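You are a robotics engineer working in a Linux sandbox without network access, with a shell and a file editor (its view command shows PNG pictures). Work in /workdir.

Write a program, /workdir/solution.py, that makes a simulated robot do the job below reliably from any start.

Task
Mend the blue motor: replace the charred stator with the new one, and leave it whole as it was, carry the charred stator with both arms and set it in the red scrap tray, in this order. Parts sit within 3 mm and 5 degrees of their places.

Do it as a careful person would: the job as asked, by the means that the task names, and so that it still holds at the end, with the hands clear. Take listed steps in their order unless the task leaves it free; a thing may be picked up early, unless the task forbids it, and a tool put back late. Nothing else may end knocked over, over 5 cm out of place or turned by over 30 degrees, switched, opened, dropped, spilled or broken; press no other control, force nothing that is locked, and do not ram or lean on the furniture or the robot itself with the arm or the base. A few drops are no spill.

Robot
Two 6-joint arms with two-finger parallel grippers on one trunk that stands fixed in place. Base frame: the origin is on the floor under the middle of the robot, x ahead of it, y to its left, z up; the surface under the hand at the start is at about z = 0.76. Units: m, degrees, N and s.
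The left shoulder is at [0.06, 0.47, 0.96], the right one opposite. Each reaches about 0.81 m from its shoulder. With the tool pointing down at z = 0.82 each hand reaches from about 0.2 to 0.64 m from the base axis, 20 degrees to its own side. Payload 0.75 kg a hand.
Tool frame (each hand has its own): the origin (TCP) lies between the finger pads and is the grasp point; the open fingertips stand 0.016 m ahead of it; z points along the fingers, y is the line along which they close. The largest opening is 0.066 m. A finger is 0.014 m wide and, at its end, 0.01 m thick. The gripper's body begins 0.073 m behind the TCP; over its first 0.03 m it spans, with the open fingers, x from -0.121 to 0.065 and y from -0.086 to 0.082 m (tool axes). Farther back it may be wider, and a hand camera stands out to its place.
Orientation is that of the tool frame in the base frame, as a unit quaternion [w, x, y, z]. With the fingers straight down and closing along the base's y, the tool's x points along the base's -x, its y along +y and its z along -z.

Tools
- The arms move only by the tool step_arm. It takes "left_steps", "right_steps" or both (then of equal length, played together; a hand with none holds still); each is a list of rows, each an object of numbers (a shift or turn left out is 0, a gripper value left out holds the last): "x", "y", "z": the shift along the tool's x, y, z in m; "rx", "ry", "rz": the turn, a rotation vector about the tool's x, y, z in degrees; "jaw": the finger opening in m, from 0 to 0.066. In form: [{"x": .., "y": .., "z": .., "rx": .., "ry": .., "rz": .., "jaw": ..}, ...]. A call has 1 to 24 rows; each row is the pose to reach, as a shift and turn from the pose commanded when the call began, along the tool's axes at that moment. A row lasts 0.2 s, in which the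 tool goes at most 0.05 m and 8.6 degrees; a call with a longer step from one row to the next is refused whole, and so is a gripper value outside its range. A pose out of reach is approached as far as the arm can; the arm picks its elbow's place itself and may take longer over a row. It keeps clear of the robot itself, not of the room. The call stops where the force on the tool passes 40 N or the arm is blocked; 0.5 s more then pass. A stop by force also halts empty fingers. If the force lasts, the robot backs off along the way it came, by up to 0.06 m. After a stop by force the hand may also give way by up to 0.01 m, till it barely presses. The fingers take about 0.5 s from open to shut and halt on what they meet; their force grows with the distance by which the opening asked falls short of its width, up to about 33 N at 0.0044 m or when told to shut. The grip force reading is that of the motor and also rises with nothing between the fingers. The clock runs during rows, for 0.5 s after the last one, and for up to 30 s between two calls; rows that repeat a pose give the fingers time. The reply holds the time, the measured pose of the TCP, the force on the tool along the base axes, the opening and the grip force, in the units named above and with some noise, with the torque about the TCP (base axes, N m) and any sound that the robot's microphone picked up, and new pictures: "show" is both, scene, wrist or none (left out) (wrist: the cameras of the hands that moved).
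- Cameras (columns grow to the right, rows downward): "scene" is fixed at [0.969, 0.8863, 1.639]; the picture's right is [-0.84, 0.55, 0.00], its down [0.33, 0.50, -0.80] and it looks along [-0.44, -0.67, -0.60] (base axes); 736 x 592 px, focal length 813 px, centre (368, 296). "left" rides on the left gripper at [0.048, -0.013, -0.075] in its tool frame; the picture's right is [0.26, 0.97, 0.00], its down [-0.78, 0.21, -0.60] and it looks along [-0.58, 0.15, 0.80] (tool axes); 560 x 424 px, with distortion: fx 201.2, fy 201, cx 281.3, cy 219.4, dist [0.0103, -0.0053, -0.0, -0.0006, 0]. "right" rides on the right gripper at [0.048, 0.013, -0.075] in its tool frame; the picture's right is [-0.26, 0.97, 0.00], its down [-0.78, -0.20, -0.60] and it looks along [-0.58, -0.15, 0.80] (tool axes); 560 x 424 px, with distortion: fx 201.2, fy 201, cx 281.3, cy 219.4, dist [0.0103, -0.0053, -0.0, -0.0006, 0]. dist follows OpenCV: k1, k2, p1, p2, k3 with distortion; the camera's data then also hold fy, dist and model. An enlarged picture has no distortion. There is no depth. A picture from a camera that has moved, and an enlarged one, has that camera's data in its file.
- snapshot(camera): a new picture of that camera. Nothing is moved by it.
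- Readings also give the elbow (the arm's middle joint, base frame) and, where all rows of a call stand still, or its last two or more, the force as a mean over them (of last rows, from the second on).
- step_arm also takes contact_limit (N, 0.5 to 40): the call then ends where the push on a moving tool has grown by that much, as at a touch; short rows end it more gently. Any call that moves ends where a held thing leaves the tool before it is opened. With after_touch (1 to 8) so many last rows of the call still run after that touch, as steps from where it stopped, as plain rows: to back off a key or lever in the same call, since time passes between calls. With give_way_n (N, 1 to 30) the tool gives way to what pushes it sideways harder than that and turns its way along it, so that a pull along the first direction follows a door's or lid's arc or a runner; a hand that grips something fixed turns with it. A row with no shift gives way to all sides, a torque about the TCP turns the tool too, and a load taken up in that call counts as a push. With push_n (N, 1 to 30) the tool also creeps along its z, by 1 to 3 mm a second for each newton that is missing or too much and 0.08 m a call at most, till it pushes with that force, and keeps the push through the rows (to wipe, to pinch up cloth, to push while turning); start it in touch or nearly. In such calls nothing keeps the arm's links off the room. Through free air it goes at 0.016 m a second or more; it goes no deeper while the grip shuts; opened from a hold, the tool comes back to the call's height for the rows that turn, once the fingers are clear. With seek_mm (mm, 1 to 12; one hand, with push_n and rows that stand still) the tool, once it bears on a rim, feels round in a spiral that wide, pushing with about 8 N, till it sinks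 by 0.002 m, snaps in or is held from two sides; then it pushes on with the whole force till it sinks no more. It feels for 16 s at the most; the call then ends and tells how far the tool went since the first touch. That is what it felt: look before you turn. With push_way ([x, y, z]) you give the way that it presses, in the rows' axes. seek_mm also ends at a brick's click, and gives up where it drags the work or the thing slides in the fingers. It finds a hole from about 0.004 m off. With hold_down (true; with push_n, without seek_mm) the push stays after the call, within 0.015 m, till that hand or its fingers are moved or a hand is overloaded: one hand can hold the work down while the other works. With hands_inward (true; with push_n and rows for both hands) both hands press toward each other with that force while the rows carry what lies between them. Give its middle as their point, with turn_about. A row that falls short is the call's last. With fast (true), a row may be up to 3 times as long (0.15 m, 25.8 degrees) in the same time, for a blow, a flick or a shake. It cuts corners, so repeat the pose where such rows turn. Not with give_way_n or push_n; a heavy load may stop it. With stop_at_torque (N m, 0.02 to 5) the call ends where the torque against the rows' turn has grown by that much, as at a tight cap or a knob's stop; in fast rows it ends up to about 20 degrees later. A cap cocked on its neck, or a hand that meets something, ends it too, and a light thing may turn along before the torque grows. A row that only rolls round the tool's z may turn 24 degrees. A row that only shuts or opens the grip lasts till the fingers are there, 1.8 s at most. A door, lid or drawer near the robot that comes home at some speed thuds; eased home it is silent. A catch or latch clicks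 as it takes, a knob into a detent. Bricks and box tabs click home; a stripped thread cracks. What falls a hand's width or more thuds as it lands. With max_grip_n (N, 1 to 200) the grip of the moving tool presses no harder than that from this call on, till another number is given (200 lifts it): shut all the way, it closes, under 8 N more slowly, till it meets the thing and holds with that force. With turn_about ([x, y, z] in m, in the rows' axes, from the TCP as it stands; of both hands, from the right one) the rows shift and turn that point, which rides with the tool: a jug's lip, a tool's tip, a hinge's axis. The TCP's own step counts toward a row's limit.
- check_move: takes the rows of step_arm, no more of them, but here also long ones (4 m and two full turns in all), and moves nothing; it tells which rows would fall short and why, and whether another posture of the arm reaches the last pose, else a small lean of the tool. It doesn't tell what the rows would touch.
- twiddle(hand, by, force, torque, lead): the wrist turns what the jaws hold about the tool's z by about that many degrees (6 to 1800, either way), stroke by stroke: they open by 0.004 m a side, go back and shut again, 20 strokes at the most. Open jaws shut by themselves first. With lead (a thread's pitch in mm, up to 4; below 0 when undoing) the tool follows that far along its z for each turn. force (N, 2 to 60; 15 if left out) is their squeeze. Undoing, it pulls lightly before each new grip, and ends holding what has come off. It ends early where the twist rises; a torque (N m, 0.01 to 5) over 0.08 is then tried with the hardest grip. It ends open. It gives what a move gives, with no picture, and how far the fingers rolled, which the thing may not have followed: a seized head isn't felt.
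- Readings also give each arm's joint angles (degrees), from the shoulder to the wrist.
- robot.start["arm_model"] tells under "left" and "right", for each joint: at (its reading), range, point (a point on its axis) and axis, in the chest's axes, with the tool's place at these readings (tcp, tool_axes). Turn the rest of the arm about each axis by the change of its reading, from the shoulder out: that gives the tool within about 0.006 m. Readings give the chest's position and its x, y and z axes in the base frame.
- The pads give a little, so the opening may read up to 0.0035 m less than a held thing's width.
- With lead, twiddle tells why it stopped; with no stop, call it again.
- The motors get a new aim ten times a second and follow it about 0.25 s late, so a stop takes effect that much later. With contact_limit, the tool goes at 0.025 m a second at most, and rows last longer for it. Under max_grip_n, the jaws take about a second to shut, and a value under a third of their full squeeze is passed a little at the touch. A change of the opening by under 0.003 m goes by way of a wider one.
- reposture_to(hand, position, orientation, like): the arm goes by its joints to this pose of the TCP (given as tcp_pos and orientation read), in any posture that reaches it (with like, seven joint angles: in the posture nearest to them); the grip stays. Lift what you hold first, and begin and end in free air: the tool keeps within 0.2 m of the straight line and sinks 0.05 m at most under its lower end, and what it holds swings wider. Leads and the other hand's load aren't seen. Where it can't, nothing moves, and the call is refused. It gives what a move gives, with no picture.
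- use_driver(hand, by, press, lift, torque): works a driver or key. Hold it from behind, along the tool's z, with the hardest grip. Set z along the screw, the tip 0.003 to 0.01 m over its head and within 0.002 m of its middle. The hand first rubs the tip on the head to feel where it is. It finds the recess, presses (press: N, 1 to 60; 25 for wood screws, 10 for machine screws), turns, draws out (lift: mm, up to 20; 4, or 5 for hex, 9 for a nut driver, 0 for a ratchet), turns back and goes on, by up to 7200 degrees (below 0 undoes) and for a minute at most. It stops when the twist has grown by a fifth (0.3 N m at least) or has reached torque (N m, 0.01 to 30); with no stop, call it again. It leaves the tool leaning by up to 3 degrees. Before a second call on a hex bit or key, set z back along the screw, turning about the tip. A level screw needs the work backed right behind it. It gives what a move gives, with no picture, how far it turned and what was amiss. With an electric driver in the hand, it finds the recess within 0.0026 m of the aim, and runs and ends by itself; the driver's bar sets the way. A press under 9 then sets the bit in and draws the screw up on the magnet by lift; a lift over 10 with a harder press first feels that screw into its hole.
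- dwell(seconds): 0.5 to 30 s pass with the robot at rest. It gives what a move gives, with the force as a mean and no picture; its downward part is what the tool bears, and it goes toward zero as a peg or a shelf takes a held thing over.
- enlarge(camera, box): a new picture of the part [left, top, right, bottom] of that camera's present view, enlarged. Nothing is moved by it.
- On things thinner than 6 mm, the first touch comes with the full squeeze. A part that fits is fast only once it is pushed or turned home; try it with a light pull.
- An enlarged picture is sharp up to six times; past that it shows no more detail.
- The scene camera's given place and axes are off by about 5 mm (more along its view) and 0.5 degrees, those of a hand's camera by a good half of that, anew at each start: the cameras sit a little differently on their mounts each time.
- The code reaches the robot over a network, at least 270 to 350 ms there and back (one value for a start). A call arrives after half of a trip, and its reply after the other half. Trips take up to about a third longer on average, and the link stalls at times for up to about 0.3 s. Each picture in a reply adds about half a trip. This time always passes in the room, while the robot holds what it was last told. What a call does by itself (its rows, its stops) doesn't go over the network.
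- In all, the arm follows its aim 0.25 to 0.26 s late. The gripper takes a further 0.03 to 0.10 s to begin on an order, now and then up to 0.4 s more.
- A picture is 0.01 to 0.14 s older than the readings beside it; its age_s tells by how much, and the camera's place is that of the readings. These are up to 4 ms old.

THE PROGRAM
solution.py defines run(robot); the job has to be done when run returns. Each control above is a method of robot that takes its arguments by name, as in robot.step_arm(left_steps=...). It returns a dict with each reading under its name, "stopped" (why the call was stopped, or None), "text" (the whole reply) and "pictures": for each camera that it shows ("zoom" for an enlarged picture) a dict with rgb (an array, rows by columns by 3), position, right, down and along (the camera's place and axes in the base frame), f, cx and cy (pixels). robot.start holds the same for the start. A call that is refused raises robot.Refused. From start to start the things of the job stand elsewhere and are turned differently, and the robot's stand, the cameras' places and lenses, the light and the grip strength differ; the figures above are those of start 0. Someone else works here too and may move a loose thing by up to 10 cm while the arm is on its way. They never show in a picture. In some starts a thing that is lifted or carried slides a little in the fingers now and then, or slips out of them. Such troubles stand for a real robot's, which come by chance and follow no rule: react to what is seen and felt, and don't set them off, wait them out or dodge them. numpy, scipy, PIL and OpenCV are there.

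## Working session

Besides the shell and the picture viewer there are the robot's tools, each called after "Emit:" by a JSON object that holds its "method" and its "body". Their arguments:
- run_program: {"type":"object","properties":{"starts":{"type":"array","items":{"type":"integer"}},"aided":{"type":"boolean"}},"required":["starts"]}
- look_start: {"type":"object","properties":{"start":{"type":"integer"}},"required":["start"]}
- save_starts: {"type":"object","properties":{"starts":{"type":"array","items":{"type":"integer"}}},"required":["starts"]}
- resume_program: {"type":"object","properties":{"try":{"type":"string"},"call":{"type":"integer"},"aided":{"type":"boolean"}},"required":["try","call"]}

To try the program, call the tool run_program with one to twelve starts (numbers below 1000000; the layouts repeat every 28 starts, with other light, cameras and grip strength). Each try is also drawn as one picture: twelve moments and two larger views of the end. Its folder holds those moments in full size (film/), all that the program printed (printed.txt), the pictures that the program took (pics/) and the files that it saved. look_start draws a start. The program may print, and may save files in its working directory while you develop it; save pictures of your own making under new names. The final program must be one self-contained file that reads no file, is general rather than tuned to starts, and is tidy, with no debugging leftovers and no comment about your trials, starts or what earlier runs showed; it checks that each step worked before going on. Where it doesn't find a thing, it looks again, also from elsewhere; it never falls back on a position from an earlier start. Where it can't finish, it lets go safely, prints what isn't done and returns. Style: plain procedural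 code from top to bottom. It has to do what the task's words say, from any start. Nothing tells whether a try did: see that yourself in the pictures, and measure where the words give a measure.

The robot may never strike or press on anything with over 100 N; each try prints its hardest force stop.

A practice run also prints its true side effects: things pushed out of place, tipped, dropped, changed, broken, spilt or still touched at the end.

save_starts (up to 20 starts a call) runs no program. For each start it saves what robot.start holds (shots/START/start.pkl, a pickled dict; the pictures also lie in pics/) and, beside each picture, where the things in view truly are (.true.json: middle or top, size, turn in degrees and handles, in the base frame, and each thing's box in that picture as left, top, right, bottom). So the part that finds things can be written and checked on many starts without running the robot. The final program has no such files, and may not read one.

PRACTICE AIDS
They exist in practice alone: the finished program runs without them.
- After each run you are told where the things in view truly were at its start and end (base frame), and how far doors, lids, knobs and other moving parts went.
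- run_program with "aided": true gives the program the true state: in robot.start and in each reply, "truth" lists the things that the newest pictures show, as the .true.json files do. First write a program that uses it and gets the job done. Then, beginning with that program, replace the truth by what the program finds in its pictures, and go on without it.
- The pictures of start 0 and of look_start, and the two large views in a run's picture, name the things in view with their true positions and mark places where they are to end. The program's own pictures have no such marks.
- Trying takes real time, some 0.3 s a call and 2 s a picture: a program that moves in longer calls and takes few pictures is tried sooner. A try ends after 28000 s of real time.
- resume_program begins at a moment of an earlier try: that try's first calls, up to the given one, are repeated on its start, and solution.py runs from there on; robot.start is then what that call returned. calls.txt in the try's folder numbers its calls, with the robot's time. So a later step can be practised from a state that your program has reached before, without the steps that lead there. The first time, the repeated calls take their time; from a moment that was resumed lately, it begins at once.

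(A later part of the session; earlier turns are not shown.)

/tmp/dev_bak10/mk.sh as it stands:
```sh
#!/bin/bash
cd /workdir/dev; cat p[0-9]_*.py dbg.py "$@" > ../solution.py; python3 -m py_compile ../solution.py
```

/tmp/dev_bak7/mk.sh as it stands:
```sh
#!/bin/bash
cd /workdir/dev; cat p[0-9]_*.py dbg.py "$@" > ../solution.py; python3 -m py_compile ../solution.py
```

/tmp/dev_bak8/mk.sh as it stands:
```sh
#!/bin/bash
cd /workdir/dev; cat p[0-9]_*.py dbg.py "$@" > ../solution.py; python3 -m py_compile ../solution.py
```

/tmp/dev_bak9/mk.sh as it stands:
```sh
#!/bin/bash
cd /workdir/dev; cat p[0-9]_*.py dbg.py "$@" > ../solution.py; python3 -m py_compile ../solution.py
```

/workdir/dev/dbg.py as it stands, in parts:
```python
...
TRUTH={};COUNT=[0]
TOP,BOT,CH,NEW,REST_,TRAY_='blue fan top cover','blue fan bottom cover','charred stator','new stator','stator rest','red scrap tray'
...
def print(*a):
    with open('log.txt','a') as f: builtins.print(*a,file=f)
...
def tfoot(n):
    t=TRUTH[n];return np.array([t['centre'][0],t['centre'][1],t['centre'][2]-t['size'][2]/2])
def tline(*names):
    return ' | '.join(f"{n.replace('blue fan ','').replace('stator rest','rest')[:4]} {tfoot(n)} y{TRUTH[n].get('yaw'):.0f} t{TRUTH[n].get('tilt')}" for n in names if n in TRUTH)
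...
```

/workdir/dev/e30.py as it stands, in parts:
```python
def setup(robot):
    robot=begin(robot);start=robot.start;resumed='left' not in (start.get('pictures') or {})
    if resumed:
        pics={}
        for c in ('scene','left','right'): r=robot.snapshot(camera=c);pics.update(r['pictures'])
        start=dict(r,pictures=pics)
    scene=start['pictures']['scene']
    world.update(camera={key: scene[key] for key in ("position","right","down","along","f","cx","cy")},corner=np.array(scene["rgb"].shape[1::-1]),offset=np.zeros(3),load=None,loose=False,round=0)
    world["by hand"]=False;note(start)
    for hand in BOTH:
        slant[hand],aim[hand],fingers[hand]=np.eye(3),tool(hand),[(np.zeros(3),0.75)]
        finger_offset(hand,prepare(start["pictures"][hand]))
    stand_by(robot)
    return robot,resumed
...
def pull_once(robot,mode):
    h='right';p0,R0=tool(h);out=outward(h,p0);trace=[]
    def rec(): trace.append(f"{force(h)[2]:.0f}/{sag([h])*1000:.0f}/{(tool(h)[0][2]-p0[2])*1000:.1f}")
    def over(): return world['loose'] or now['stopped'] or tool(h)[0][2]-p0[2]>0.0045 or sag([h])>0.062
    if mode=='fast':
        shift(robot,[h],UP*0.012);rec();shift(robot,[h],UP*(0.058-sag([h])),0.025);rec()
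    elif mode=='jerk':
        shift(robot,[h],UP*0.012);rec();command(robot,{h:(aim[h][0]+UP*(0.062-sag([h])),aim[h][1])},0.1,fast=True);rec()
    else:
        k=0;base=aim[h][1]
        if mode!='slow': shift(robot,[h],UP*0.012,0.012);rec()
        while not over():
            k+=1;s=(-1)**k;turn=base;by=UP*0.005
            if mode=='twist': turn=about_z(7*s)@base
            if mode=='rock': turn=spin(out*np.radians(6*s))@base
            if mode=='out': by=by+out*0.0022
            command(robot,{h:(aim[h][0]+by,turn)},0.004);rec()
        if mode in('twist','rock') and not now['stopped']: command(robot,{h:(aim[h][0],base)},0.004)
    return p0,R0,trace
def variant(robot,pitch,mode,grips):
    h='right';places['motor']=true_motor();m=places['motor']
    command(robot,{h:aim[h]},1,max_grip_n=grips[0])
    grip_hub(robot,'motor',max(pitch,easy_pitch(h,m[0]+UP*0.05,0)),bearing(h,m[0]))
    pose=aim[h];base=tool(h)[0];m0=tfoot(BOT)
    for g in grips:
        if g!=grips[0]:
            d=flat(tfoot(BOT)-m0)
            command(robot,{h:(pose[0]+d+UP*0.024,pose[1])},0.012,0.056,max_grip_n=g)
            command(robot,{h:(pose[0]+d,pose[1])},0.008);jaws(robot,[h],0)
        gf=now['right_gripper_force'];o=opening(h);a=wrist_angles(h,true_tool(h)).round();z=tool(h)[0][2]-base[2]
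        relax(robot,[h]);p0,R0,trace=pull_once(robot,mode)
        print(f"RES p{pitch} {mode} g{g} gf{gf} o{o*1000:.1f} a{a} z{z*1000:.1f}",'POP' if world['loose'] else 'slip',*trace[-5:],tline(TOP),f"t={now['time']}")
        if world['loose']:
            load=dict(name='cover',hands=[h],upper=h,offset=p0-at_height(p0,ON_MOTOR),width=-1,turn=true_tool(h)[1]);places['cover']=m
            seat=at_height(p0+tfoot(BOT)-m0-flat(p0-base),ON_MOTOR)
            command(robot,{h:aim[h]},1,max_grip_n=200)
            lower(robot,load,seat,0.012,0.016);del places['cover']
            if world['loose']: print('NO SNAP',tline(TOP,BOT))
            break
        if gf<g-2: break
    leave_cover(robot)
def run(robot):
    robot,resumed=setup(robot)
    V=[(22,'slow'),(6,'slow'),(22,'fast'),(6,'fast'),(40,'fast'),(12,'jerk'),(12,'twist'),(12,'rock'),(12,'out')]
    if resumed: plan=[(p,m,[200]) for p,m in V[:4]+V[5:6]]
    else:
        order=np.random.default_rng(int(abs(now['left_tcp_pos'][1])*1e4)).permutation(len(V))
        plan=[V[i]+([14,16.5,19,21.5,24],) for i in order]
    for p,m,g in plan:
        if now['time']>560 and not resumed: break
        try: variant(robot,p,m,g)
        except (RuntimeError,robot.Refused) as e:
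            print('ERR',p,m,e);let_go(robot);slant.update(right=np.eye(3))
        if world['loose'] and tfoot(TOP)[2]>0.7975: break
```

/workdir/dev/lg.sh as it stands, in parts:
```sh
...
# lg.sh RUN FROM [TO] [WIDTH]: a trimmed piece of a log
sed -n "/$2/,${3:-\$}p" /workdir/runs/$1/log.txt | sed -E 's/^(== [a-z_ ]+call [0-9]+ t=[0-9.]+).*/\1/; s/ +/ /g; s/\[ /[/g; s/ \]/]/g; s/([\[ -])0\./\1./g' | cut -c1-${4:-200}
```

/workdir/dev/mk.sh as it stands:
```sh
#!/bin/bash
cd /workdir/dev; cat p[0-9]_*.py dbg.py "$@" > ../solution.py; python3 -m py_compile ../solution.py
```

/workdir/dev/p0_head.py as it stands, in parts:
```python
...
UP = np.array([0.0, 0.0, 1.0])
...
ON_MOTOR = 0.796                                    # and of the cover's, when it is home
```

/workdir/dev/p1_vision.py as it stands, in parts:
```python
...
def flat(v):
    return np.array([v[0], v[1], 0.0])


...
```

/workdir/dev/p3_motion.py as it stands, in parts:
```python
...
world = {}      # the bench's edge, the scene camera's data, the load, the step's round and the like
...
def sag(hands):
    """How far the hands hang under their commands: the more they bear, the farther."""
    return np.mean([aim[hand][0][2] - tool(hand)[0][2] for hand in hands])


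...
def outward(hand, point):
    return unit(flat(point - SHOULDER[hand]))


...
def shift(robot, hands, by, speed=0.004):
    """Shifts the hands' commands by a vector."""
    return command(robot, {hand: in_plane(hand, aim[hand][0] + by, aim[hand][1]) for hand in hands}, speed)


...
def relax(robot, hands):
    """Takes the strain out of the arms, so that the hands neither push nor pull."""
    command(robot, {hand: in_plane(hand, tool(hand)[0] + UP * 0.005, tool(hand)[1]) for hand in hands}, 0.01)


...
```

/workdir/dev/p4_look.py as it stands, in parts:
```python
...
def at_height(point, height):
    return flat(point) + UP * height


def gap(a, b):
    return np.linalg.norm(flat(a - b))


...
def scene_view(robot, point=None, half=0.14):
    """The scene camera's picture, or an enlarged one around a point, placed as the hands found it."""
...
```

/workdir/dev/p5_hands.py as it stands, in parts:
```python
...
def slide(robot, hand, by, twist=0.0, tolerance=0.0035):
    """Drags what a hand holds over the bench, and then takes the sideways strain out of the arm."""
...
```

Emit:
{"method": "resume_program", "body": {"try": "066_start616", "call": 119, "aided": true}}

```text
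start 616: the program crashed; ended at 171 s after 3 calls; force stops 0; side effects: none; picture: runs/068_start616/film.png
truly, at the start (base frame, m): blue fan bottom cover middle [0.511, -0.281, 0.778], turned -90.0 degrees; new stator middle [0.509, 0.032, 0.853], turned -55.0 degrees; blue fan top cover middle [0.511, -0.281, 0.818], turned -90.0 degrees; charred stator middle [0.511, -0.281, 0.837], turned -90.0 degrees; scrap top [0.544, 0.28, 0.764], turned -85.0 degrees; stator rest middle [0.509, 0.032, 0.775], turned -55.0 degrees; red scrap tray middle [0.544, 0.28, 0.777], turned -85.0 degrees; wire brush middle [0.685, 0.17, 0.78], turned 87.0 degrees; grey fan top cover middle [0.758, -0.378, 0.833], turned 130.0 degrees; grey fan stator middle [0.758, -0.378, 0.853], turned 130.0 degrees
truly, at the end (base frame, m): blue fan bottom cover middle [0.424, -0.158, 0.778], turned -86.0 degrees; new stator middle [0.547, -0.002, 0.853], turned -56.0 degrees; blue fan top cover middle [0.424, -0.158, 0.818], turned -86.0 degrees; charred stator middle [0.424, -0.158, 0.837], turned -85.0 degrees; scrap top [0.544, 0.28, 0.764], turned -85.0 degrees; red scrap tray middle [0.544, 0.28, 0.777], turned -85.0 degrees
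truly, parts that move: tare key slides from 0 (shut) to 2 (open) mm: -0 at the start, -0 to -0 on the way, -0 at the end; turn counter turns from 0 (shut) to 360 (open) degrees: 0 at the start, 0 to 0 on the way, 0 at the end
Traceback (most recent call last):
  File "solution.py", line 1799, in run
    robot,resumed=setup(robot)
                  ~~~~~^^^^^^^
  File "solution.py", line 1751, in setup
    slant[hand],aim[hand],fingers[hand]=np.eye(3),tool(hand),[(np.zeros(3),0.75)]
                                                  ~~~~^^^^^^
  File "solution.py", line 490, in tool
    w, x, y, z = now[hand + "_orientation"]
                 ~~~^^^^^^^^^^^^^^^^^^^^^^^
KeyError: 'left_orientation'
```

```bash
cd /workdir; r=$(ls -d runs/068*); grep -E "^RES|ERR|NO SNAP|STOP|heard" $r/log.txt | cut -c1-230; tail -3 $r/printed.txt
```

```text
    w, x, y, z = now[hand + "_orientation"]
                 ~~~^^^^^^^^^^^^^^^^^^^^^^^
KeyError: 'left_orientation'grep: runs/068_start616/log.txt: No such file or directory
```

```bash
cd /workdir; sed -i "s/start=dict(r,pictures=pics)/start=dict(robot.dwell(seconds=0.5),pictures=pics)/; s/r=robot.snapshot(camera=c);pics/r=note(robot.snapshot(camera=c));pics/" dev/e30.py; dev/mk.sh e30.py
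```

```text
(no output)
```

Emit:
{"method": "resume_program", "body": {"try": "066_start616", "call": 119, "aided": true}}

```text
start 616: the program ran to its end; ended at 329 s after 116 calls; force stops 1, the hardest at 43 N; side effects: mf burnt on the floor; mf top on the floor; picture: runs/069_start616/film.png
truly, at the start (base frame, m): blue fan bottom cover middle [0.511, -0.281, 0.778], turned -90.0 degrees; new stator middle [0.509, 0.032, 0.853], turned -55.0 degrees; blue fan top cover middle [0.511, -0.281, 0.818], turned -90.0 degrees; charred stator middle [0.511, -0.281, 0.837], turned -90.0 degrees; scrap top [0.544, 0.28, 0.764], turned -85.0 degrees; stator rest middle [0.509, 0.032, 0.775], turned -55.0 degrees; red scrap tray middle [0.544, 0.28, 0.777], turned -85.0 degrees; wire brush middle [0.685, 0.17, 0.78], turned 87.0 degrees; grey fan top cover middle [0.758, -0.378, 0.833], turned 130.0 degrees; grey fan stator middle [0.758, -0.378, 0.853], turned 130.0 degrees
truly, at the end (base frame, m): blue fan bottom cover middle [0.176, -0.19, 0.117], turned -100.0 degrees; new stator middle [0.547, -0.002, 0.853], turned -56.0 degrees; blue fan top cover middle [0.197, -0.189, 0.082], turned -99.0 degrees; charred stator middle [0.207, -0.189, 0.065], turned -101.0 degrees; scrap top [0.544, 0.28, 0.764], turned -85.0 degrees; stator rest middle [0.547, -0.002, 0.775], turned -55.0 degrees; red scrap tray middle [0.544, 0.28, 0.777], turned -85.0 degrees; tare key middle [0.704, -0.142, 0.781], slid to -0.0 (shut 0.0, open 0.002)
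truly, parts that move: tare key slides from 0 (shut) to 2 (open) mm: -0 at the start, -0 to -0 on the way, -0 at the end
```

```bash
cd /workdir; r=$(ls -d runs/069*); grep -E "^RES|ERR|NO SNAP|STOP|heard" $r/log.txt | cut -c1-230; tail -3 $r/printed.txt
```

```text
RES p22 slow g200 gf20.1 o42.4 a[-24.  -3.  -7.] z0.0 slip -12/25/0.2 -17/29/0.5 -18/34/1.0 -18/35/4.5 -18/36/8.8 top  [ 0.413 -0.167  0.796] y-84 t0 t=198.9
   TEXT 227.4 heard: pop
RES p6 slow g200 gf20.1 o42.8 a[ -7.  -1. -10.] z0.0 POP -5/10/0.0 -8/15/-0.1 -11/20/0.2 -16/24/0.3 -8/24/6.1 top  [ 0.405 -0.173  0.802] y-83 t0 t=227.4
   TEXT 235.5 heard: snap
   TEXT 265.1 heard: pop
RES p22 fast g200 gf19.9 o42.4 a[-23.  -4. -10.] z0.0 POP -10/17/0.0 -2/17/40.6 top  [ 0.395 -0.181  0.797] y-82 t0 t=265.1
   TEXT 277.0 heard: snap
   STOP 278.5 stopped in row 4 (right hand): the force on the tool passed its limit at 43 N (the readings are from after the stop); the commanded pose is now the measured one
   TEXT 304.6 heard: pop
RES p6 fast g200 gf19.2 o42.4 a[ -7.  -1. -11.] z0.0 POP -12/17/-0.1 -9/21/36.6 top  [ 0.386 -0.186  0.832] y-81 t0 t=304.6
   TEXT 317.1 heard: snap
   TEXT 326.1 heard: thud
ERR 12 jerk the right hand doesn't see the motor
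```

```bash
cd /workdir; python3 - <<'P'
s=open('dev/e30.py').read()
s=s.replace("relax(robot,[h]);p0,R0,trace=pull_once(robot,mode)","""relax(robot,[h])
        if gap(tfoot(BOT),world['home'])>0.02: slide(robot,h,flat(world['home']-tfoot(BOT)),0,0.008)
        b0=tfoot(BOT);p0,R0,trace=pull_once(robot,mode)""")
s=s.replace("*trace[-5:],tline(TOP),","*trace[-4:],'out%.0f'%((tfoot(BOT)-b0)@outward(h,p0)*1000),'T%.0f t%s'%((tfoot(TOP)[2]-ON_MOTOR)*1000,TRUTH[TOP]['tilt']),")
s=s.replace("seat=at_height(p0+tfoot(BOT)-m0-flat(p0-base),ON_MOTOR)","seat=at_height(p0+tfoot(BOT)-b0,ON_MOTOR)")
s=s.replace("    elif mode=='jerk':","""    elif mode=='fastout':
        shift(robot,[h],UP*0.012+out*0.003);rec();shift(robot,[h],(UP+0.4*out)*(0.058-sag([h])),0.025);rec()
    elif mode=='mid':
        shift(robot,[h],UP*0.012+out*0.003);rec();shift(robot,[h],(UP+0.4*out)*(0.058-sag([h])),0.008);rec()
    elif mode=='jerk':""")
s=s.replace("V=[(22,'slow'),(6,'slow'),(22,'fast'),(6,'fast'),(40,'fast'),(12,'jerk'),(12,'twist'),(12,'rock'),(12,'out')]",
"V=[(22,'slow'),(6,'slow'),(22,'fast'),(6,'fast'),(6,'fastout'),(22,'fastout'),(6,'mid'),(6,'jerk'),(6,'rock'),(6,'out')];world['home']=tfoot(BOT)")
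s=s.replace("robot,resumed=setup(robot)\n","robot,resumed=setup(robot);scene_view(robot)\n")
s=s.replace("[14,16.5,19,21.5,24]","[13,15,17,19,21.5]").replace("now['time']>560","now['time']>480")
open('dev/e30.py','w').write(s)
P
dev/mk.sh e30.py
```

```text
(no output)
```

Emit:
{"method": "run_program", "body": {"starts": [420,421,422,424,426,427,616,612,606,610], "aided": true}}

```text
start 420: the program ran to its end; ended at 557 s after 368 calls; force stops 0; side effects: mf top is still touched; picture: runs/070_start420/film.png
truly, at the start (base frame, m): blue fan bottom cover middle [0.511, -0.281, 0.778], turned -90.0 degrees; new stator middle [0.509, 0.032, 0.853], turned -55.0 degrees; blue fan top cover middle [0.511, -0.281, 0.818], turned -90.0 degrees; charred stator middle [0.511, -0.281, 0.837], turned -90.0 degrees; scrap top [0.544, 0.28, 0.764], turned -85.0 degrees; stator rest middle [0.509, 0.032, 0.775], turned -55.0 degrees
truly, at the end (base frame, m): blue fan bottom cover middle [0.48, -0.293, 0.778], turned -84.0 degrees; new stator middle [0.509, 0.032, 0.853], turned -55.0 degrees; blue fan top cover middle [0.48, -0.293, 0.818], turned -84.0 degrees; charred stator middle [0.48, -0.293, 0.837], turned -82.0 degrees; scrap top [0.544, 0.28, 0.764], turned -85.0 degrees; tare key middle [0.704, -0.142, 0.781], slid to -0.0 (shut 0.0, open 0.002); grey fan top cover middle [0.758, -0.378, 0.833], turned 130.0 degrees; grey fan stator middle [0.758, -0.378, 0.853], turned 130.0 degrees; grey fan bottom cover middle [0.758, -0.378, 0.794], turned 130.0 degrees; notebook middle [0.79, -0.341, 0.768], turned 50.0 degrees; stator rest middle [0.509, 0.032, 0.775], turned -55.0 degrees; wire scale middle [0.794, -0.175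, 0.777], turned 70.0 degrees; red scrap tray middle [0.544, 0.28, 0.777], turned -85.0 degrees; steel scale pan middle [0.86, -0.204, 0.816], turned 90.0 degrees; fan canopy middle [0.835, -0.067, 0.785], turned 90.0 degrees; sample former set middle [0.54, -0.735, 0.823], turned -90.0 degrees
truly, parts that move: tare key slides from 0 (shut) to 2 (open) mm: -0 at the start, -0 to -0 on the way, -0 at the end

start 421: the program ran to its end; ended at 497 s after 334 calls; force stops 0; side effects: mf top is still touched; picture: runs/070_start421/film.png
truly, at the start (base frame, m): blue fan bottom cover middle [0.521, -0.183, 0.778], turned -88.0 degrees; new stator middle [0.529, 0.028, 0.853], turned -81.0 degrees; blue fan top cover middle [0.521, -0.183, 0.818], turned -88.0 degrees; charred stator middle [0.521, -0.183, 0.837], turned -88.0 degrees; scrap top [0.508, 0.23, 0.764], turned -91.0 degrees; stator rest middle [0.529, 0.028, 0.775], turned -81.0 degrees; red scrap tray middle [0.508, 0.23, 0.777], turned -91.0 degrees; tare key middle [0.704, -0.142, 0.781], slid to -0.0 (shut 0.0, open 0.002)
truly, at the end (base frame, m): blue fan bottom cover middle [0.499, -0.203, 0.778], turned -81.0 degrees; new stator middle [0.529, 0.028, 0.853], turned -81.0 degrees; blue fan top cover middle [0.499, -0.203, 0.818], turned -80.0 degrees; charred stator middle [0.499, -0.203, 0.837], turned -81.0 degrees; scrap top [0.508, 0.23, 0.764], turned -91.0 degrees; tare key middle [0.704, -0.142, 0.781], slid to -0.0 (shut 0.0, open 0.002); stator rest middle [0.529, 0.028, 0.775], turned -81.0 degrees; grey fan top cover middle [0.758, -0.378, 0.833], turned 130.0 degrees; wire scale middle [0.794, -0.175, 0.777], turned 70.0 degrees; grey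 fan bottom cover middle [0.758, -0.378, 0.794], turned 130.0 degrees; notebook middle [0.79, -0.341, 0.768], turned 50.0 degrees; red scrap tray middle [0.508, 0.23, 0.777], turned -91.0 degrees; steel scale pan middle [0.86, -0.204, 0.816], turned 90.0 degrees; fan canopy middle [0.835, -0.067, 0.785], turned 90.0 degrees; paint brush middle [0.75, 0.13, 0.768], turned 98.0 degrees; wire brush middle [0.685, 0.17, 0.78], turned 87.0 degrees
truly, parts that move: tare key slides from 0 (shut) to 2 (open) mm: -0 at the start, -0 to -0 on the way, -0 at the end; turn counter turns from 0 (shut) to 360 (open) degrees: 0 at the start, 0 to 0 on the way, 0 at the end

start 422: the program ran to its end; ended at 534 s after 360 calls; force stops 0; side effects: mf top is still touched; picture: runs/070_start422/film.png
truly, at the start (base frame, m): blue fan bottom cover middle [0.478, -0.226, 0.778], turned -97.0 degrees; new stator middle [0.502, 0.013, 0.853], turned -82.0 degrees; blue fan top cover middle [0.478, -0.226, 0.818], turned -97.0 degrees; charred stator middle [0.478, -0.226, 0.837], turned -97.0 degrees; scrap top [0.528, 0.29, 0.764], turned -88.0 degrees; stator rest middle [0.502, 0.013, 0.775], turned -82.0 degrees; red scrap tray middle [0.528, 0.29, 0.777], turned -88.0 degrees; grey fan top cover middle [0.758, -0.378, 0.833], turned 130.0 degrees; grey fan stator middle [0.758, -0.378, 0.853], turned 130.0 degrees; wire brush middle [0.685, 0.17, 0.78], turned 87.0 degrees; grey fan bottom cover middle [0.758, -0.378, 0.794], turned 130.0 degrees
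truly, at the end (base frame, m): blue fan bottom cover middle [0.464, -0.237, 0.778], turned -84.0 degrees; new stator middle [0.502, 0.013, 0.853], turned -82.0 degrees; blue fan top cover middle [0.464, -0.237, 0.818], turned -82.0 degrees; charred stator middle [0.464, -0.237, 0.837], turned -81.0 degrees; scrap top [0.528, 0.29, 0.764], turned -88.0 degrees; stator rest middle [0.502, 0.013, 0.775], turned -82.0 degrees; tare key middle [0.704, -0.142, 0.781], slid to -0.0 (shut 0.0, open 0.002); grey fan top cover middle [0.758, -0.378, 0.833], turned 130.0 degrees; grey fan bottom cover middle [0.758, -0.378, 0.794], turned 130.0 degrees; red scrap tray middle [0.528, 0.29, 0.777], turned -88.0 degrees; notebook middle [0.79, -0.341, 0.768], turned 50.0 degrees; wire scale middle [0.794, -0.175, 0.777], turned 70.0 degrees; steel scale pan middle [0.86, -0.204, 0.816], turned 90.0 degrees; fan canopy middle [0.835, -0.067, 0.785], turned 90.0 degrees
truly, parts that move: tare key slides from 0 (shut) to 2 (open) mm: -0 at the start, -0 to -0 on the way, -0 at the end

start 424: the program ran to its end; ended at 528 s after 347 calls; force stops 0; side effects: none; picture: runs/070_start424/film.png
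truly, at the start (base frame, m): blue fan bottom cover middle [0.502, -0.203, 0.778], turned -94.0 degrees; new stator middle [0.524, 0.006, 0.853], turned -78.0 degrees; blue fan top cover middle [0.502, -0.203, 0.818], turned -94.0 degrees; charred stator middle [0.502, -0.203, 0.837], turned -94.0 degrees; scrap top [0.528, 0.239, 0.764], turned -78.0 degrees; stator rest middle [0.524, 0.006, 0.775], turned -78.0 degrees; red scrap tray middle [0.528, 0.239, 0.777], turned -78.0 degrees; grey fan top cover middle [0.758, -0.378, 0.833], turned 130.0 degrees; grey fan stator middle [0.758, -0.378, 0.853], turned 130.0 degrees; grey fan bottom cover middle [0.758, -0.378, 0.794], turned 130.0 degrees; tare key middle [0.704, -0.142, 0.781], slid to -0.0 (shut 0.0, open 0.002); wire brush middle [0.685, 0.17, 0.78], turned 87.0 degrees; notebook middle [0.79, -0.341, 0.768], turned 50.0 degrees; sample former set middle [0.54, -0.735, 0.823], turned -90.0 degrees
truly, at the end (base frame, m): blue fan bottom cover middle [0.483, -0.218, 0.778], turned -98.0 degrees; new stator middle [0.524, 0.006, 0.853], turned -78.0 degrees; blue fan top cover middle [0.483, -0.218, 0.818], turned -97.0 degrees; charred stator middle [0.484, -0.218, 0.837], turned -96.0 degrees; scrap top [0.528, 0.239, 0.764], turned -78.0 degrees; stator rest middle [0.524, 0.006, 0.775], turned -78.0 degrees; tare key middle [0.704, -0.142, 0.781], slid to -0.0 (shut 0.0, open 0.002); grey fan top cover middle [0.758, -0.378, 0.833], turned 130.0 degrees; grey fan bottom cover middle [0.758, -0.378, 0.794], turned 130.0 degrees; wire scale middle [0.794, -0.175, 0.777], turned 70.0 degrees; notebook middle [0.79, -0.341, 0.768], turned 50.0 degrees; red scrap tray middle [0.528, 0.239, 0.777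], turned -78.0 degrees; steel scale pan middle [0.86, -0.204, 0.816], turned 90.0 degrees; fan canopy middle [0.835, -0.067, 0.785], turned 90.0 degrees; paint brush middle [0.75, 0.13, 0.768], turned 98.0 degrees
truly, parts that move: tare key slides from 0 (shut) to 2 (open) mm: -0 at the start, -0 to -0 on the way, -0 at the end; turn counter turns from 0 (shut) to 360 (open) degrees: 0 at the start, 0 to 0 on the way, 0 at the end

start 426: the program ran to its end; ended at 494 s after 330 calls; force stops 0; side effects: none; picture: runs/070_start426/film.png
truly, at the start (base frame, m): blue fan bottom cover middle [0.508, -0.211, 0.778], turned -95.0 degrees; new stator middle [0.51, 0.016, 0.853], turned -128.0 degrees; blue fan top cover middle [0.508, -0.211, 0.818], turned -95.0 degrees; charred stator middle [0.508, -0.211, 0.837], turned -95.0 degrees; scrap top [0.547, 0.282, 0.764], turned -91.0 degrees; stator rest middle [0.51, 0.016, 0.775], turned -128.0 degrees
truly, at the end (base frame, m): blue fan bottom cover middle [0.49, -0.224, 0.778], turned -106.0 degrees; new stator middle [0.51, 0.016, 0.853], turned -128.0 degrees; blue fan top cover middle [0.49, -0.224, 0.818], turned -106.0 degrees; charred stator middle [0.49, -0.224, 0.837], turned -106.0 degrees; scrap top [0.547, 0.282, 0.764], turned -91.0 degrees; tare key middle [0.704, -0.142, 0.781], slid to -0.0 (shut 0.0, open 0.002); stator rest middle [0.51, 0.016, 0.775], turned -128.0 degrees; grey fan top cover middle [0.758, -0.378, 0.833], turned 130.0 degrees; grey fan stator middle [0.758, -0.378, 0.853], turned 130.0 degrees; grey fan bottom cover middle [0.758, -0.378, 0.794], turned 130.0 degrees; wire scale middle [0.794, -0.175, 0.777], turned 70.0 degrees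; notebook middle [0.79, -0.341, 0.768], turned 50.0 degrees; red scrap tray middle [0.547, 0.282, 0.777], turned -91.0 degrees; steel scale pan middle [0.86, -0.204, 0.816], turned 90.0 degrees; fan canopy middle [0.835, -0.067, 0.785], turned 90.0 degrees; paint brush middle [0.75, 0.13, 0.768], turned 98.0 degrees
truly, parts that move: tare key slides from 0 (shut) to 2 (open) mm: -0 at the start, -0 to -0 on the way, -0 at the end; turn counter turns from 0 (shut) to 360 (open) degrees: 0 at the start, 0 to 0 on the way, 0 at the end

start 427: the program ran to its end; ended at 293 s after 194 calls; force stops 0; side effects: none; picture: runs/070_start427/film.png
truly, at the start (base frame, m): blue fan bottom cover middle [0.49, -0.181, 0.778], turned -71.0 degrees; new stator middle [0.526, 0.032, 0.853], turned -88.0 degrees; blue fan top cover middle [0.49, -0.181, 0.818], turned -71.0 degrees; charred stator middle [0.49, -0.181, 0.837], turned -71.0 degrees; scrap top [0.52, 0.256, 0.764], turned -95.0 degrees; stator rest middle [0.526, 0.032, 0.775], turned -88.0 degrees; red scrap tray middle [0.52, 0.256, 0.777], turned -95.0 degrees; grey fan top cover middle [0.758, -0.378, 0.833], turned 130.0 degrees; grey fan stator middle [0.758, -0.378, 0.853], turned 130.0 degrees; grey fan bottom cover middle [0.758, -0.378, 0.794], turned 130.0 degrees; tare key middle [0.704, -0.142, 0.781], slid to -0.0 (shut 0.0, open 0.002); wire brush middle [0.685, 0.17, 0.78], turned 87.0 degrees
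truly, at the end (base frame, m): blue fan bottom cover middle [0.473, -0.193, 0.778], turned -76.0 degrees; new stator middle [0.526, 0.032, 0.853], turned -88.0 degrees; blue fan top cover middle [0.474, -0.192, 0.826], turned -78.0 degrees; charred stator middle [0.474, -0.192, 0.837], turned -75.0 degrees; scrap top [0.52, 0.256, 0.764], turned -95.0 degrees; stator rest middle [0.526, 0.032, 0.775], turned -88.0 degrees; tare key middle [0.704, -0.142, 0.781], slid to -0.0 (shut 0.0, open 0.002); wire scale middle [0.794, -0.175, 0.777], turned 70.0 degrees; grey fan top cover middle [0.758, -0.378, 0.833], turned 130.0 degrees; grey fan stator middle [0.758, -0.378, 0.853], turned 130.0 degrees; grey fan bottom cover middle [0.758, -0.378, 0.794], turned 130.0 degrees; red scrap tray middle [0.52, 0.256, 0.777], turned -95.0 degrees; notebook middle [0.79, -0.341, 0.768], turned 50.0 degrees; fan canopy middle [0.835, -0.067, 0.785], turned 90.0 degrees; steel scale pan middle [0.86, -0.204, 0.816], turned 90.0 degrees; paint brush middle [0.75, 0.13, 0.768], turned 98.0 degrees
truly, parts that move: tare key slides from 0 (shut) to 2 (open) mm: -0 at the start, -0 to -0 on the way, -0 at the end

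start 616: the program ran to its end; ended at 340 s after 236 calls; force stops 0; side effects: none; picture: runs/070_start616/film.png
truly, at the start (base frame, m): blue fan bottom cover middle [0.511, -0.281, 0.778], turned -90.0 degrees; new stator middle [0.509, 0.032, 0.853], turned -55.0 degrees; blue fan top cover middle [0.511, -0.281, 0.818], turned -90.0 degrees; charred stator middle [0.511, -0.281, 0.837], turned -90.0 degrees; scrap top [0.544, 0.28, 0.764], turned -85.0 degrees; stator rest middle [0.509, 0.032, 0.775], turned -55.0 degrees; red scrap tray middle [0.544, 0.28, 0.777], turned -85.0 degrees; wire brush middle [0.685, 0.17, 0.78], turned 87.0 degrees; grey fan top cover middle [0.758, -0.378, 0.833], turned 130.0 degrees; grey fan stator middle [0.758, -0.378, 0.853], turned 130.0 degrees
truly, at the end (base frame, m): blue fan bottom cover middle [0.492, -0.289, 0.778], turned -87.0 degrees; new stator middle [0.509, 0.032, 0.853], turned -55.0 degrees; blue fan top cover middle [0.493, -0.288, 0.826], turned -87.0 degrees; charred stator middle [0.493, -0.288, 0.837], turned -85.0 degrees; scrap top [0.544, 0.28, 0.764], turned -85.0 degrees; tare key middle [0.704, -0.142, 0.781], slid to -0.0 (shut 0.0, open 0.002); grey fan top cover middle [0.758, -0.378, 0.833], turned 130.0 degrees; grey fan stator middle [0.758, -0.378, 0.853], turned 130.0 degrees; grey fan bottom cover middle [0.758, -0.378, 0.794], turned 130.0 degrees; notebook middle [0.79, -0.341, 0.768], turned 50.0 degrees; stator rest middle [0.509, 0.032, 0.775], turned -55.0 degrees; wire scale middle [0.794, -0.175, 0.777], turned 70.0 degrees; red scrap tray middle [0.544, 0.28, 0.777], turned -85.0 degrees; steel scale pan middle [0.86, -0.204, 0.816], turned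 90.0 degrees; fan canopy middle [0.835, -0.067, 0.785], turned 90.0 degrees
truly, parts that move: tare key slides from 0 (shut) to 2 (open) mm: -0 at the start, -0 to -0 on the way, -0 at the end

start 612: the program ran to its end; ended at 485 s after 341 calls; force stops 0; side effects: none; picture: runs/070_start612/film.png
truly, at the start (base frame, m): blue fan bottom cover middle [0.503, -0.196, 0.778], turned -97.0 degrees; new stator middle [0.511, 0.019, 0.853], turned -111.0 degrees; blue fan top cover middle [0.503, -0.196, 0.818], turned -97.0 degrees; charred stator middle [0.503, -0.196, 0.837], turned -97.0 degrees; scrap top [0.51, 0.254, 0.764], turned -94.0 degrees; stator rest middle [0.511, 0.019, 0.775], turned -111.0 degrees; red scrap tray middle [0.51, 0.254, 0.777], turned -94.0 degrees; wire brush middle [0.685, 0.17, 0.78], turned 87.0 degrees
truly, at the end (base frame, m): blue fan bottom cover middle [0.477, -0.213, 0.778], turned -89.0 degrees; new stator middle [0.511, 0.019, 0.853], turned -111.0 degrees; blue fan top cover middle [0.477, -0.213, 0.818], turned -89.0 degrees; charred stator middle [0.477, -0.213, 0.837], turned -87.0 degrees; scrap top [0.51, 0.254, 0.764], turned -94.0 degrees; tare key middle [0.704, -0.142, 0.781], slid to -0.0 (shut 0.0, open 0.002); stator rest middle [0.511, 0.019, 0.775], turned -111.0 degrees; grey fan top cover middle [0.758, -0.378, 0.833], turned 130.0 degrees; grey fan stator middle [0.758, -0.378, 0.853], turned 130.0 degrees; grey fan bottom cover middle [0.758, -0.378, 0.794], turned 130.0 degrees; red scrap tray middle [0.51, 0.254, 0.777], turned -94.0 degrees; wire scale middle [0.794, -0.175, 0.777], turned 70.0 degrees; notebook middle [0.79, -0.341, 0.768], turned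 50.0 degrees; steel scale pan middle [0.86, -0.204, 0.816], turned 90.0 degrees; fan canopy middle [0.835, -0.067, 0.785], turned 90.0 degrees
truly, parts that move: tare key slides from 0 (shut) to 2 (open) mm: -0 at the start, -0 to -0 on the way, -0 at the end; turn counter turns from 0 (shut) to 360 (open) degrees: 0 at the start, 0 to 0 on the way, 0 at the end

start 606: the program ran to its end; ended at 482 s after 316 calls; force stops 1, the hardest at 40 N; side effects: none; picture: runs/070_start606/film.png
truly, at the start (base frame, m): blue fan bottom cover middle [0.472, -0.22, 0.778], turned -77.0 degrees; new stator middle [0.557, -0.004, 0.853], turned -78.0 degrees; blue fan top cover middle [0.472, -0.22, 0.818], turned -77.0 degrees; charred stator middle [0.472, -0.22, 0.837], turned -77.0 degrees; scrap top [0.527, 0.294, 0.764], turned -105.0 degrees; stator rest middle [0.557, -0.004, 0.775], turned -78.0 degrees; red scrap tray middle [0.527, 0.294, 0.777], turned -105.0 degrees
truly, at the end (base frame, m): blue fan bottom cover middle [0.451, -0.234, 0.778], turned -60.0 degrees; new stator middle [0.557, -0.004, 0.853], turned -78.0 degrees; blue fan top cover middle [0.452, -0.234, 0.818], turned -61.0 degrees; charred stator middle [0.452, -0.234, 0.837], turned -59.0 degrees; scrap top [0.527, 0.294, 0.764], turned -105.0 degrees; stator rest middle [0.557, -0.004, 0.775], turned -78.0 degrees; tare key middle [0.704, -0.142, 0.781], slid to -0.0 (shut 0.0, open 0.002); grey fan top cover middle [0.758, -0.378, 0.833], turned 130.0 degrees; grey fan stator middle [0.758, -0.378, 0.853], turned 130.0 degrees; grey fan bottom cover middle [0.758, -0.378, 0.794], turned 130.0 degrees; red scrap tray middle [0.527, 0.294,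 0.777], turned -105.0 degrees; wire scale middle [0.794, -0.175, 0.777], turned 70.0 degrees; notebook middle [0.79, -0.341, 0.768], turned 50.0 degrees; steel scale pan middle [0.86, -0.204, 0.816], turned 90.0 degrees; fan canopy middle [0.835, -0.067, 0.785], turned 90.0 degrees
truly, parts that move: tare key slides from 0 (shut) to 2 (open) mm: -0 at the start, -0 to -0 on the way, -0 at the end

start 610: the program ran to its end; ended at 498 s after 336 calls; force stops 0; side effects: none; picture: runs/070_start610/film.png
truly, at the start (base frame, m): blue fan bottom cover middle [0.511, -0.199, 0.778], turned -94.0 degrees; new stator middle [0.508, 0.046, 0.853], turned -112.0 degrees; blue fan top cover middle [0.511, -0.199, 0.818], turned -94.0 degrees; charred stator middle [0.511, -0.199, 0.837], turned -94.0 degrees; scrap top [0.541, 0.29, 0.764], turned -86.0 degrees; stator rest middle [0.508, 0.046, 0.775], turned -112.0 degrees
truly, at the end (base frame, m): blue fan bottom cover middle [0.496, -0.21, 0.778], turned -122.0 degrees; new stator middle [0.508, 0.046, 0.853], turned -112.0 degrees; blue fan top cover middle [0.496, -0.21, 0.818], turned -126.0 degrees; charred stator middle [0.496, -0.21, 0.837], turned -123.0 degrees; scrap top [0.541, 0.29, 0.764], turned -86.0 degrees; tare key middle [0.704, -0.142, 0.781], slid to -0.0 (shut 0.0, open 0.002); stator rest middle [0.508, 0.046, 0.775], turned -112.0 degrees; grey fan top cover middle [0.758, -0.378, 0.833], turned 130.0 degrees; grey fan stator middle [0.758, -0.378, 0.853], turned 130.0 degrees; grey fan bottom cover middle [0.758, -0.378, 0.794], turned 130.0 degrees; wire scale middle [0.794, -0.175, 0.777], turned 70.0 degrees; notebook middle [0.79, -0.341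, 0.768], turned 50.0 degrees; red scrap tray middle [0.541, 0.29, 0.777], turned -86.0 degrees; steel scale pan middle [0.86, -0.204, 0.816], turned 90.0 degrees; fan canopy middle [0.835, -0.067, 0.785], turned 90.0 degrees; combination pliers middle [0.851, -0.436, 0.767], turned -144.0 degrees
truly, parts that move: tare key slides from 0 (shut) to 2 (open) mm: -0 at the start, -0 to -0 on the way, -0 at the end
```

```bash
cd /workdir; python3 - <<'P'
import glob,re,collections
T=collections.defaultdict(list)
for r in sorted(glob.glob('runs/070*')):
    row={}
    for l in open(r+'/log.txt'):
        m=re.match(r'RES p(\d+) (\w+) g\S+ gf([\d.]+) .*?(POP|slip)',l)
        if m: row[m[1]+m[2]]=f"{float(m[3]):.0f}"+('' if m[4]=='POP' else '+')
        if l.startswith(('ERR','NO SNAP')): print(r[-3:],l.strip()[:100])
    for k,v in row.items(): T[k].append(f"{r[-3:]}:{v}")
for k in sorted(T): print(k,*T[k])
P
```

```text
420 NO SNAP top  [ 0.484 -0.292  0.804] y-84 t5 | bott [ 0.483 -0.293  0.76 ] y-84 t0
422 NO SNAP top  [ 0.461 -0.238  0.797] y-83 t0 | bott [ 0.462 -0.238  0.76 ] y-85 t0
427 NO SNAP top  [ 0.474 -0.192  0.804] y-78 t5 | bott [ 0.473 -0.193  0.76 ] y-76 t0
606 NO SNAP top  [ 0.452 -0.232  0.797] y-69 t0 | bott [ 0.453 -0.232  0.76 ] y-70 t0
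606 NO SNAP top  [ 0.451 -0.235  0.796] y-61 t0 | bott [ 0.452 -0.234  0.76 ] y-60 t0
610 NO SNAP top  [ 0.489 -0.214  0.804] y-119 t5 | bott [ 0.487 -0.215  0.76 ] y-114 t0
612 NO SNAP top  [ 0.474 -0.216  0.797] y-90 t0 | bott [ 0.475 -0.215  0.76 ] y-90 t0
616 NO SNAP top  [ 0.494 -0.288  0.804] y-87 t5 | bott [ 0.492 -0.289  0.76 ] y-87 t0
22fast 420:20 421:17 422:16 424:13+ 426:16 427:15 606:12 610:11 612:14+ 616:20
22fastout 420:13 421:12 422:11 424:14 426:12 427:11 606:13 610:12 612:11
22slow 420:17 421:12+ 424:17+ 426:14 606:16
6fast 420:12 421:12 422:11 424:13 426:11 606:14 610:13+ 612:13
6fastout 420:13 421:12 422:13 424:14 426:13 427:12 606:10 610:12 612:13
6jerk 420:13 421:12 422:11 426:13 427:12 606:11 610:11 612:14 616:13
6mid 420:13+ 422:13 424:14 426:13 606:11 610:14 612:14 616:20
6out 420:16 421:21 422:20 426:16 610:14 612:14+ 616:20
6rock 420:13+ 421:12+ 422:14+ 424:16+ 426:15+ 427:18+ 606:13+ 610:17+ 612:14+ 616:20+
6slow 421:12+ 422:16 424:17+ 606:16 610:15 612:13+
```

```bash
cd /workdir; for s in 616 421 426; do echo "## $s"; grep -E "^RES|NO SNAP" runs/070_start$s/log.txt | sed -E 's/ +/ /g; s/t=.*//' | cut -c5-170; done; echo; grep -hE "^RES p\w+ (fastout|jerk) .*slip" runs/070*/log.txt | cut -c5-150; echo;  grep -hE "^RES p\w+ (fastout) .*POP" runs/070*/log.txt | sed -E 's/ +/ /g; s/t=.*//' | cut -c5-150
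```

```text
## 616
p6 mid g13 gf12.1 o42.6 a[-8. 1. 7.] z0.0 slip -9/15/1.5 2/0/26.8 out-4 T-0 t0 
p6 mid g15 gf14.3 o42.1 a[-8. 1. 8.] z0.2 slip -10/16/1.3 2/0/25.5 out-4 T-0 t0 
p6 mid g17 gf16.1 o42.3 a[-8. 1. 8.] z0.3 slip -12/16/1.3 2/0/27.6 out-4 T-0 t0 
p6 mid g19 gf19.5 o42.4 a[-8. 1. 8.] z0.1 POP -15/16/0.6 -8/20/39.0 out-3 T39 t1 
p6 out g13 gf12.2 o42.5 a[-7. 1. 7.] z0.0 slip -8/17/0.2 -5/21/1.2 -11/22/4.9 out-8 T-0 t0 
p6 out g15 gf13.7 o42.5 a[-7. 1. 7.] z0.1 slip -7/17/0.0 -14/21/0.7 -12/22/4.5 -9/23/8.8 out-9 T-0 t0 
p6 out g17 gf16.2 o42.2 a[-7. 1. 7.] z0.1 slip -7/17/0.4 -13/22/0.7 -16/24/3.6 -12/26/6.6 out-8 T-0 t0 
p6 out g19 gf20.2 o42.5 a[-7. 1. 7.] z0.0 POP -7/17/0.1 out-4 T-0 t0 
p6 jerk g13 gf12.6 o42.2 a[-8. 1. 6.] z0.0 POP -8/16/0.3 -6/27/34.8 out-15 T29 t2 
p6 rock g13 gf11.9 o42.4 a[-7. 1. 6.] z0.0 slip -5/17/0.2 -8/19/3.1 -10/21/6.1 out-5 T-0 t0 
p6 rock g15 gf14.2 o42.4 a[-7. 1. 5.] z0.0 slip -9/17/0.1 -9/18/3.6 -10/21/5.4 out-8 T-0 t0 
p6 rock g17 gf15.9 o42.5 a[-7. 1. 5.] z0.1 slip -7/17/0.1 -9/19/2.8 -7/22/5.4 out-7 T-0 t0 
p6 rock g19 gf19.8 o42.5 a[-7. 1. 5.] z-0.2 slip -10/16/0.3 -10/19/3.1 -8/21/5.3 out-9 T-0 t0 
p6 rock g21.5 gf20.0 o42.3 a[-7. 0. 5.] z0.2 slip -7/17/0.2 -8/19/2.9 -10/22/5.3 out-7 T-0 t0 
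p22 fast g13 gf11.5 o42.6 a[-23. 2. 5.] z0.0 slip -8/16/0.4 0/0/41.1 out-16 T-0 t0 
p22 fast g15 gf14.7 o42.3 a[-23. 2. 5.] z0.3 slip -12/17/0.0 -29/53/5.2 out-15 T-0 t0 
p22 fast g17 gf15.7 o42.5 a[-23. 2. 5.] z0.3 slip -14/17/0.0 -30/56/2.3 out-19 T-0 t0 
p22 fast g19 gf20.2 o42.4 a[-23. 2. 5.] z0.3 POP -12/16/0.5 -6/18/40.7 out-14 T40 t3 
NAP top [ 0.494 -0.288 0.804] y-87 t5 | bott [ 0.492 -0.289 0.76 ] y-87 t0
## 421
p6 out g13 gf13.1 o42.5 a[-7. 2. 14.] z0.0 slip -6/16/0.6 -3/20/2.2 -9/21/6.2 out-6 T-0 t0 
p6 out g15 gf13.0 o42.5 a[-7. 2. 14.] z0.1 slip -8/16/0.4 -11/19/2.5 -8/21/6.0 out-6 T-0 t0 
p6 out g17 gf16.1 o42.4 a[-7. 2. 14.] z0.1 slip -8/16/0.3 -11/21/1.0 -12/23/3.5 -8/22/9.9 out-6 T-0 t0 
p6 out g19 gf20.9 o42.7 a[-7. 2. 15.] z0.1 POP -8/16/0.5 -12/21/0.6 -6/22/4.6 out-7 T3 t0 
p6 rock g13 gf12.3 o42.5 a[-8. 2. 14.] z0.0 slip -4/17/0.1 -7/20/1.5 -6/21/5.6 out-5 T-0 t0 
p6 rock g15 gf12.4 o42.4 a[-8. 2. 14.] z0.0 slip -7/16/0.7 -7/20/2.2 -8/21/5.5 out-6 T-0 t0 
p22 fast g13 gf12.5 o42.5 a[-23. 5. 11.] z0.0 slip -5/17/0.2 -20/52/5.7 out-15 T-0 t0 
p22 fast g15 gf14.0 o42.8 a[-23. 5. 11.] z-0.2 slip -5/16/0.2 -20/53/5.4 out-14 T-0 t0 
p22 fast g17 gf16.8 o42.4 a[-23. 5. 11.] z-0.1 POP -5/17/0.2 -7/30/27.8 out-16 T26 t2 
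p22 fastout g13 gf12.5 o42.6 a[-24. 4. 9.] z0.0 POP -7/17/0.5 -6/27/31.2 out-4 T26 t1 
p6 slow g13 gf11.7 o42.5 a[-7. 1. 9.] z0.0 slip -11/24/0.9 -13/27/2.5 -13/30/4.4 -12/32/7.6 out-9 T-0 t0 
p6 slow g15 gf12.2 o42.5 a[-7. 1. 9.] z0.0 slip -11/23/1.9 -12/27/3.2 -14/30/4.4 -12/32/8.0 out-8 T-0 t0 
p6 jerk g13 gf12.2 o42.6 a[-7. 1. 9.] z0.0 POP -5/17/0.2 -7/30/32.1 out-11 T29 t0 
p22 slow g13 gf12.6 o42.7 a[-23. 4. 8.] z0.0 slip -13/29/0.3 -13/34/0.8 -15/37/2.7 -16/39/5.7 out-11 T-0 t0 
p22 slow g15 gf12.3 o42.0 a[-23. 4. 8.] z-0.1 slip -11/29/0.7 -13/34/0.8 -15/37/3.1 -13/38/6.8 out-11 T-0 t0 
p6 fastout g13 gf12.1 o42.4 a[-9. 1. 8.] z0.0 slip -6/15/1.3 3/0/43.3 out-2 T-0 t0 
p6 fastout g15 gf12.0 o42.6 a[-9. 1. 8.] z0.0 POP -11/15/2.3 -4/10/50.1 out0 T45 t0 
p6 fast g13 gf12.3 o42.4 a[-8. 1. 7.] z0.0 POP -8/16/0.5 -9/31/27.9 out-12 T22 t1 
## 426
p6 out g13 gf12.3 o42.7 a[ -7. -1. -10.] z0.0 slip -8/16/0.2 -10/20/1.5 -12/22/4.8 out-7 T-0 t0 
p6 out g15 gf15.9 o42.4 a[-7. -1. -9.] z0.1 POP -8/17/-0.2 -12/21/1.2 -6/20/6.3 out-8 T5 t0 
p6 jerk g13 gf13.3 o42.6 a[-7. -1. -8.] z0.0 POP -7/17/-0.1 -8/28/34.0 out-11 T32 t0 
p22 fast g13 gf12.7 o42.6 a[-23. -3. -7.] z0.0 slip -5/17/0.3 -23/55/3.2 out-17 T-0 t0 
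p22 fast g15 gf13.3 o42.4 a[-23. -3. -7.] z0.0 slip -6/17/0.3 -25/55/3.7 out-16 T-0 t0 
p22 fast g17 gf16.2 o42.4 a[-23. -3. -7.] z-0.3 POP -6/16/0.4 -8/36/22.6 out-18 T21 t2 
p6 mid g13 gf12.9 o42.6 a[-7. -1. -7.] z0.0 POP -9/16/0.4 -6/18/40.8 out-4 T36 t1 
p6 fastout g13 gf13.2 o42.6 a[-7. -1. -5.] z0.0 POP -8/16/0.6 -3/17/41.4 out-2 T39 t0 
p6 fast g13 gf11.1 o42.4 a[-8. -1. -4.] z0.0 POP -8/17/0.2 -8/28/30.7 out-12 T22 t2 
p6 rock g13 gf12.1 o42.7 a[-8. -0. -3.] z0.0 slip -6/16/0.2 -8/20/2.0 -9/21/5.7 out-7 T-0 t0 
p6 rock g15 gf15.0 o42.2 a[-8. -0. -3.] z0.1 slip -5/17/0.5 -7/20/2.2 -6/21/5.6 out-5 T-0 t0 
p6 rock g17 gf14.9 o42.7 a[-8. -0. -3.] z0.1 slip -7/17/0.2 -7/20/2.1 -9/21/5.5 out-7 T-0 t0 
p22 slow g13 gf12.8 o42.4 a[-24. -0. -0.] z0.0 slip -18/34/0.3 -20/38/1.4 -21/42/3.0 -22/45/5.0 out-15 T-0 t0 
p22 slow g15 gf13.5 o42.4 a[-24. -0. -1.] z-0.2 POP -16/34/0.5 -19/39/0.7 -22/44/1.2 -9/29/20.9 out-16 T19 t2 
p22 fastout g13 gf12.3 o42.6 a[-24. -0. 0.] z0.0 POP -9/16/0.3 -10/32/26.1 out-5 T24 t1 

p6 fastout g13 gf12.1 o42.4 a[-9.  1.  8.] z0.0 slip -6/15/1.3 3/0/43.3 out-2 T-0 t0 t=424.2
p6 fastout g13 gf12.8 o42.2 a[-7. -1. -8.] z0.0 slip -9/17/0.4 3/0/40.6 out-4 T-0 t0 t=206.4
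p6 fastout g13 gf11.1 o42.4 a[ -7.  -1. -10.] z0.0 slip -5/15/2.4 1/0/41.0 out-3 T-0 t0 t=373.6

p6 fastout g13 gf13.0 o42.5 a[-9. 1. 6.] z0.0 POP -10/16/1.4 -8/24/35.4 out-4 T24 t3 
p22 fastout g13 gf12.8 o42.4 a[-24. 3. 6.] z0.0 POP -7/16/0.3 -10/29/28.9 out-5 T19 t2 
p22 fastout g13 gf12.5 o42.6 a[-24. 4. 9.] z0.0 POP -7/17/0.5 -6/27/31.2 out-4 T26 t1 
p6 fastout g15 gf12.0 o42.6 a[-9. 1. 8.] z0.0 POP -11/15/2.3 -4/10/50.1 out0 T45 t0 
p6 fastout g13 gf13.2 o42.9 a[ -8. -1. -10.] z0.0 POP -9/16/0.4 -7/23/35.9 out-3 T34 t2 
p22 fastout g13 gf11.4 o42.8 a[-23. 6. 13.] z0.0 POP -9/17/0.0 -10/29/29.5 out-4 T26 t4 
p6 fastout g15 gf13.7 o42.3 a[-7. -1. -8.] z0.2 POP -11/15/2.0 -6/13/47.1 out-1 T39 t0 
p22 fastout g13 gf13.7 o42.3 a[-23. -2. -6.] z0.0 POP -7/17/0.4 -10/31/27.0 out-5 T22 t3 
p6 fastout g13 gf13.2 o42.6 a[-7. -1. -5.] z0.0 POP -8/16/0.6 -3/17/41.4 out-2 T39 t0 
p22 fastout g13 gf12.3 o42.6 a[-24. -0. 0.] z0.0 POP -9/16/0.3 -10/32/26.1 out-5 T24 t1 
p6 fastout g13 gf12.0 o42.5 a[-8. 0. 1.] z0.0 POP -10/16/0.3 -6/22/36.7 out-4 T34 t1 
p22 fastout g13 gf10.9 o42.6 a[-24. 2. 5.] z0.0 POP -6/17/0.2 -9/32/26.1 out-5 T22 t4 
p22 fastout g13 gf13.1 o42.5 a[-24. 0. 1.] z0.0 POP -8/17/0.4 -9/29/29.7 out-6 T27 t3 
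p6 fastout g13 gf10.5 o42.8 a[-7. -1. -6.] z0.0 POP -9/15/2.0 -7/23/36.8 out-4 T33 t1 
p6 fastout g13 gf11.6 o43.0 a[-8. -1. -4.] z0.0 POP -7/15/1.7 -5/18/42.0 out-3 T36 t1 
p22 fastout g13 gf11.5 o43.1 a[-24. 3. 7.] z0.0 POP -6/16/1.0 -8/29/29.9 out-4 T23 t2 
p6 fastout g15 gf13.3 o42.4 a[ -7. -1. -11.] z0.0 POP -10/15/1.9 -7/16/43.5 out-2 T38 t1 
p22 fastout g13 gf11.1 o42.5 a[-23. -5. -10.] z0.0 POP -8/16/0.6 -5/22/36.6 out-4 T1 t0 
```

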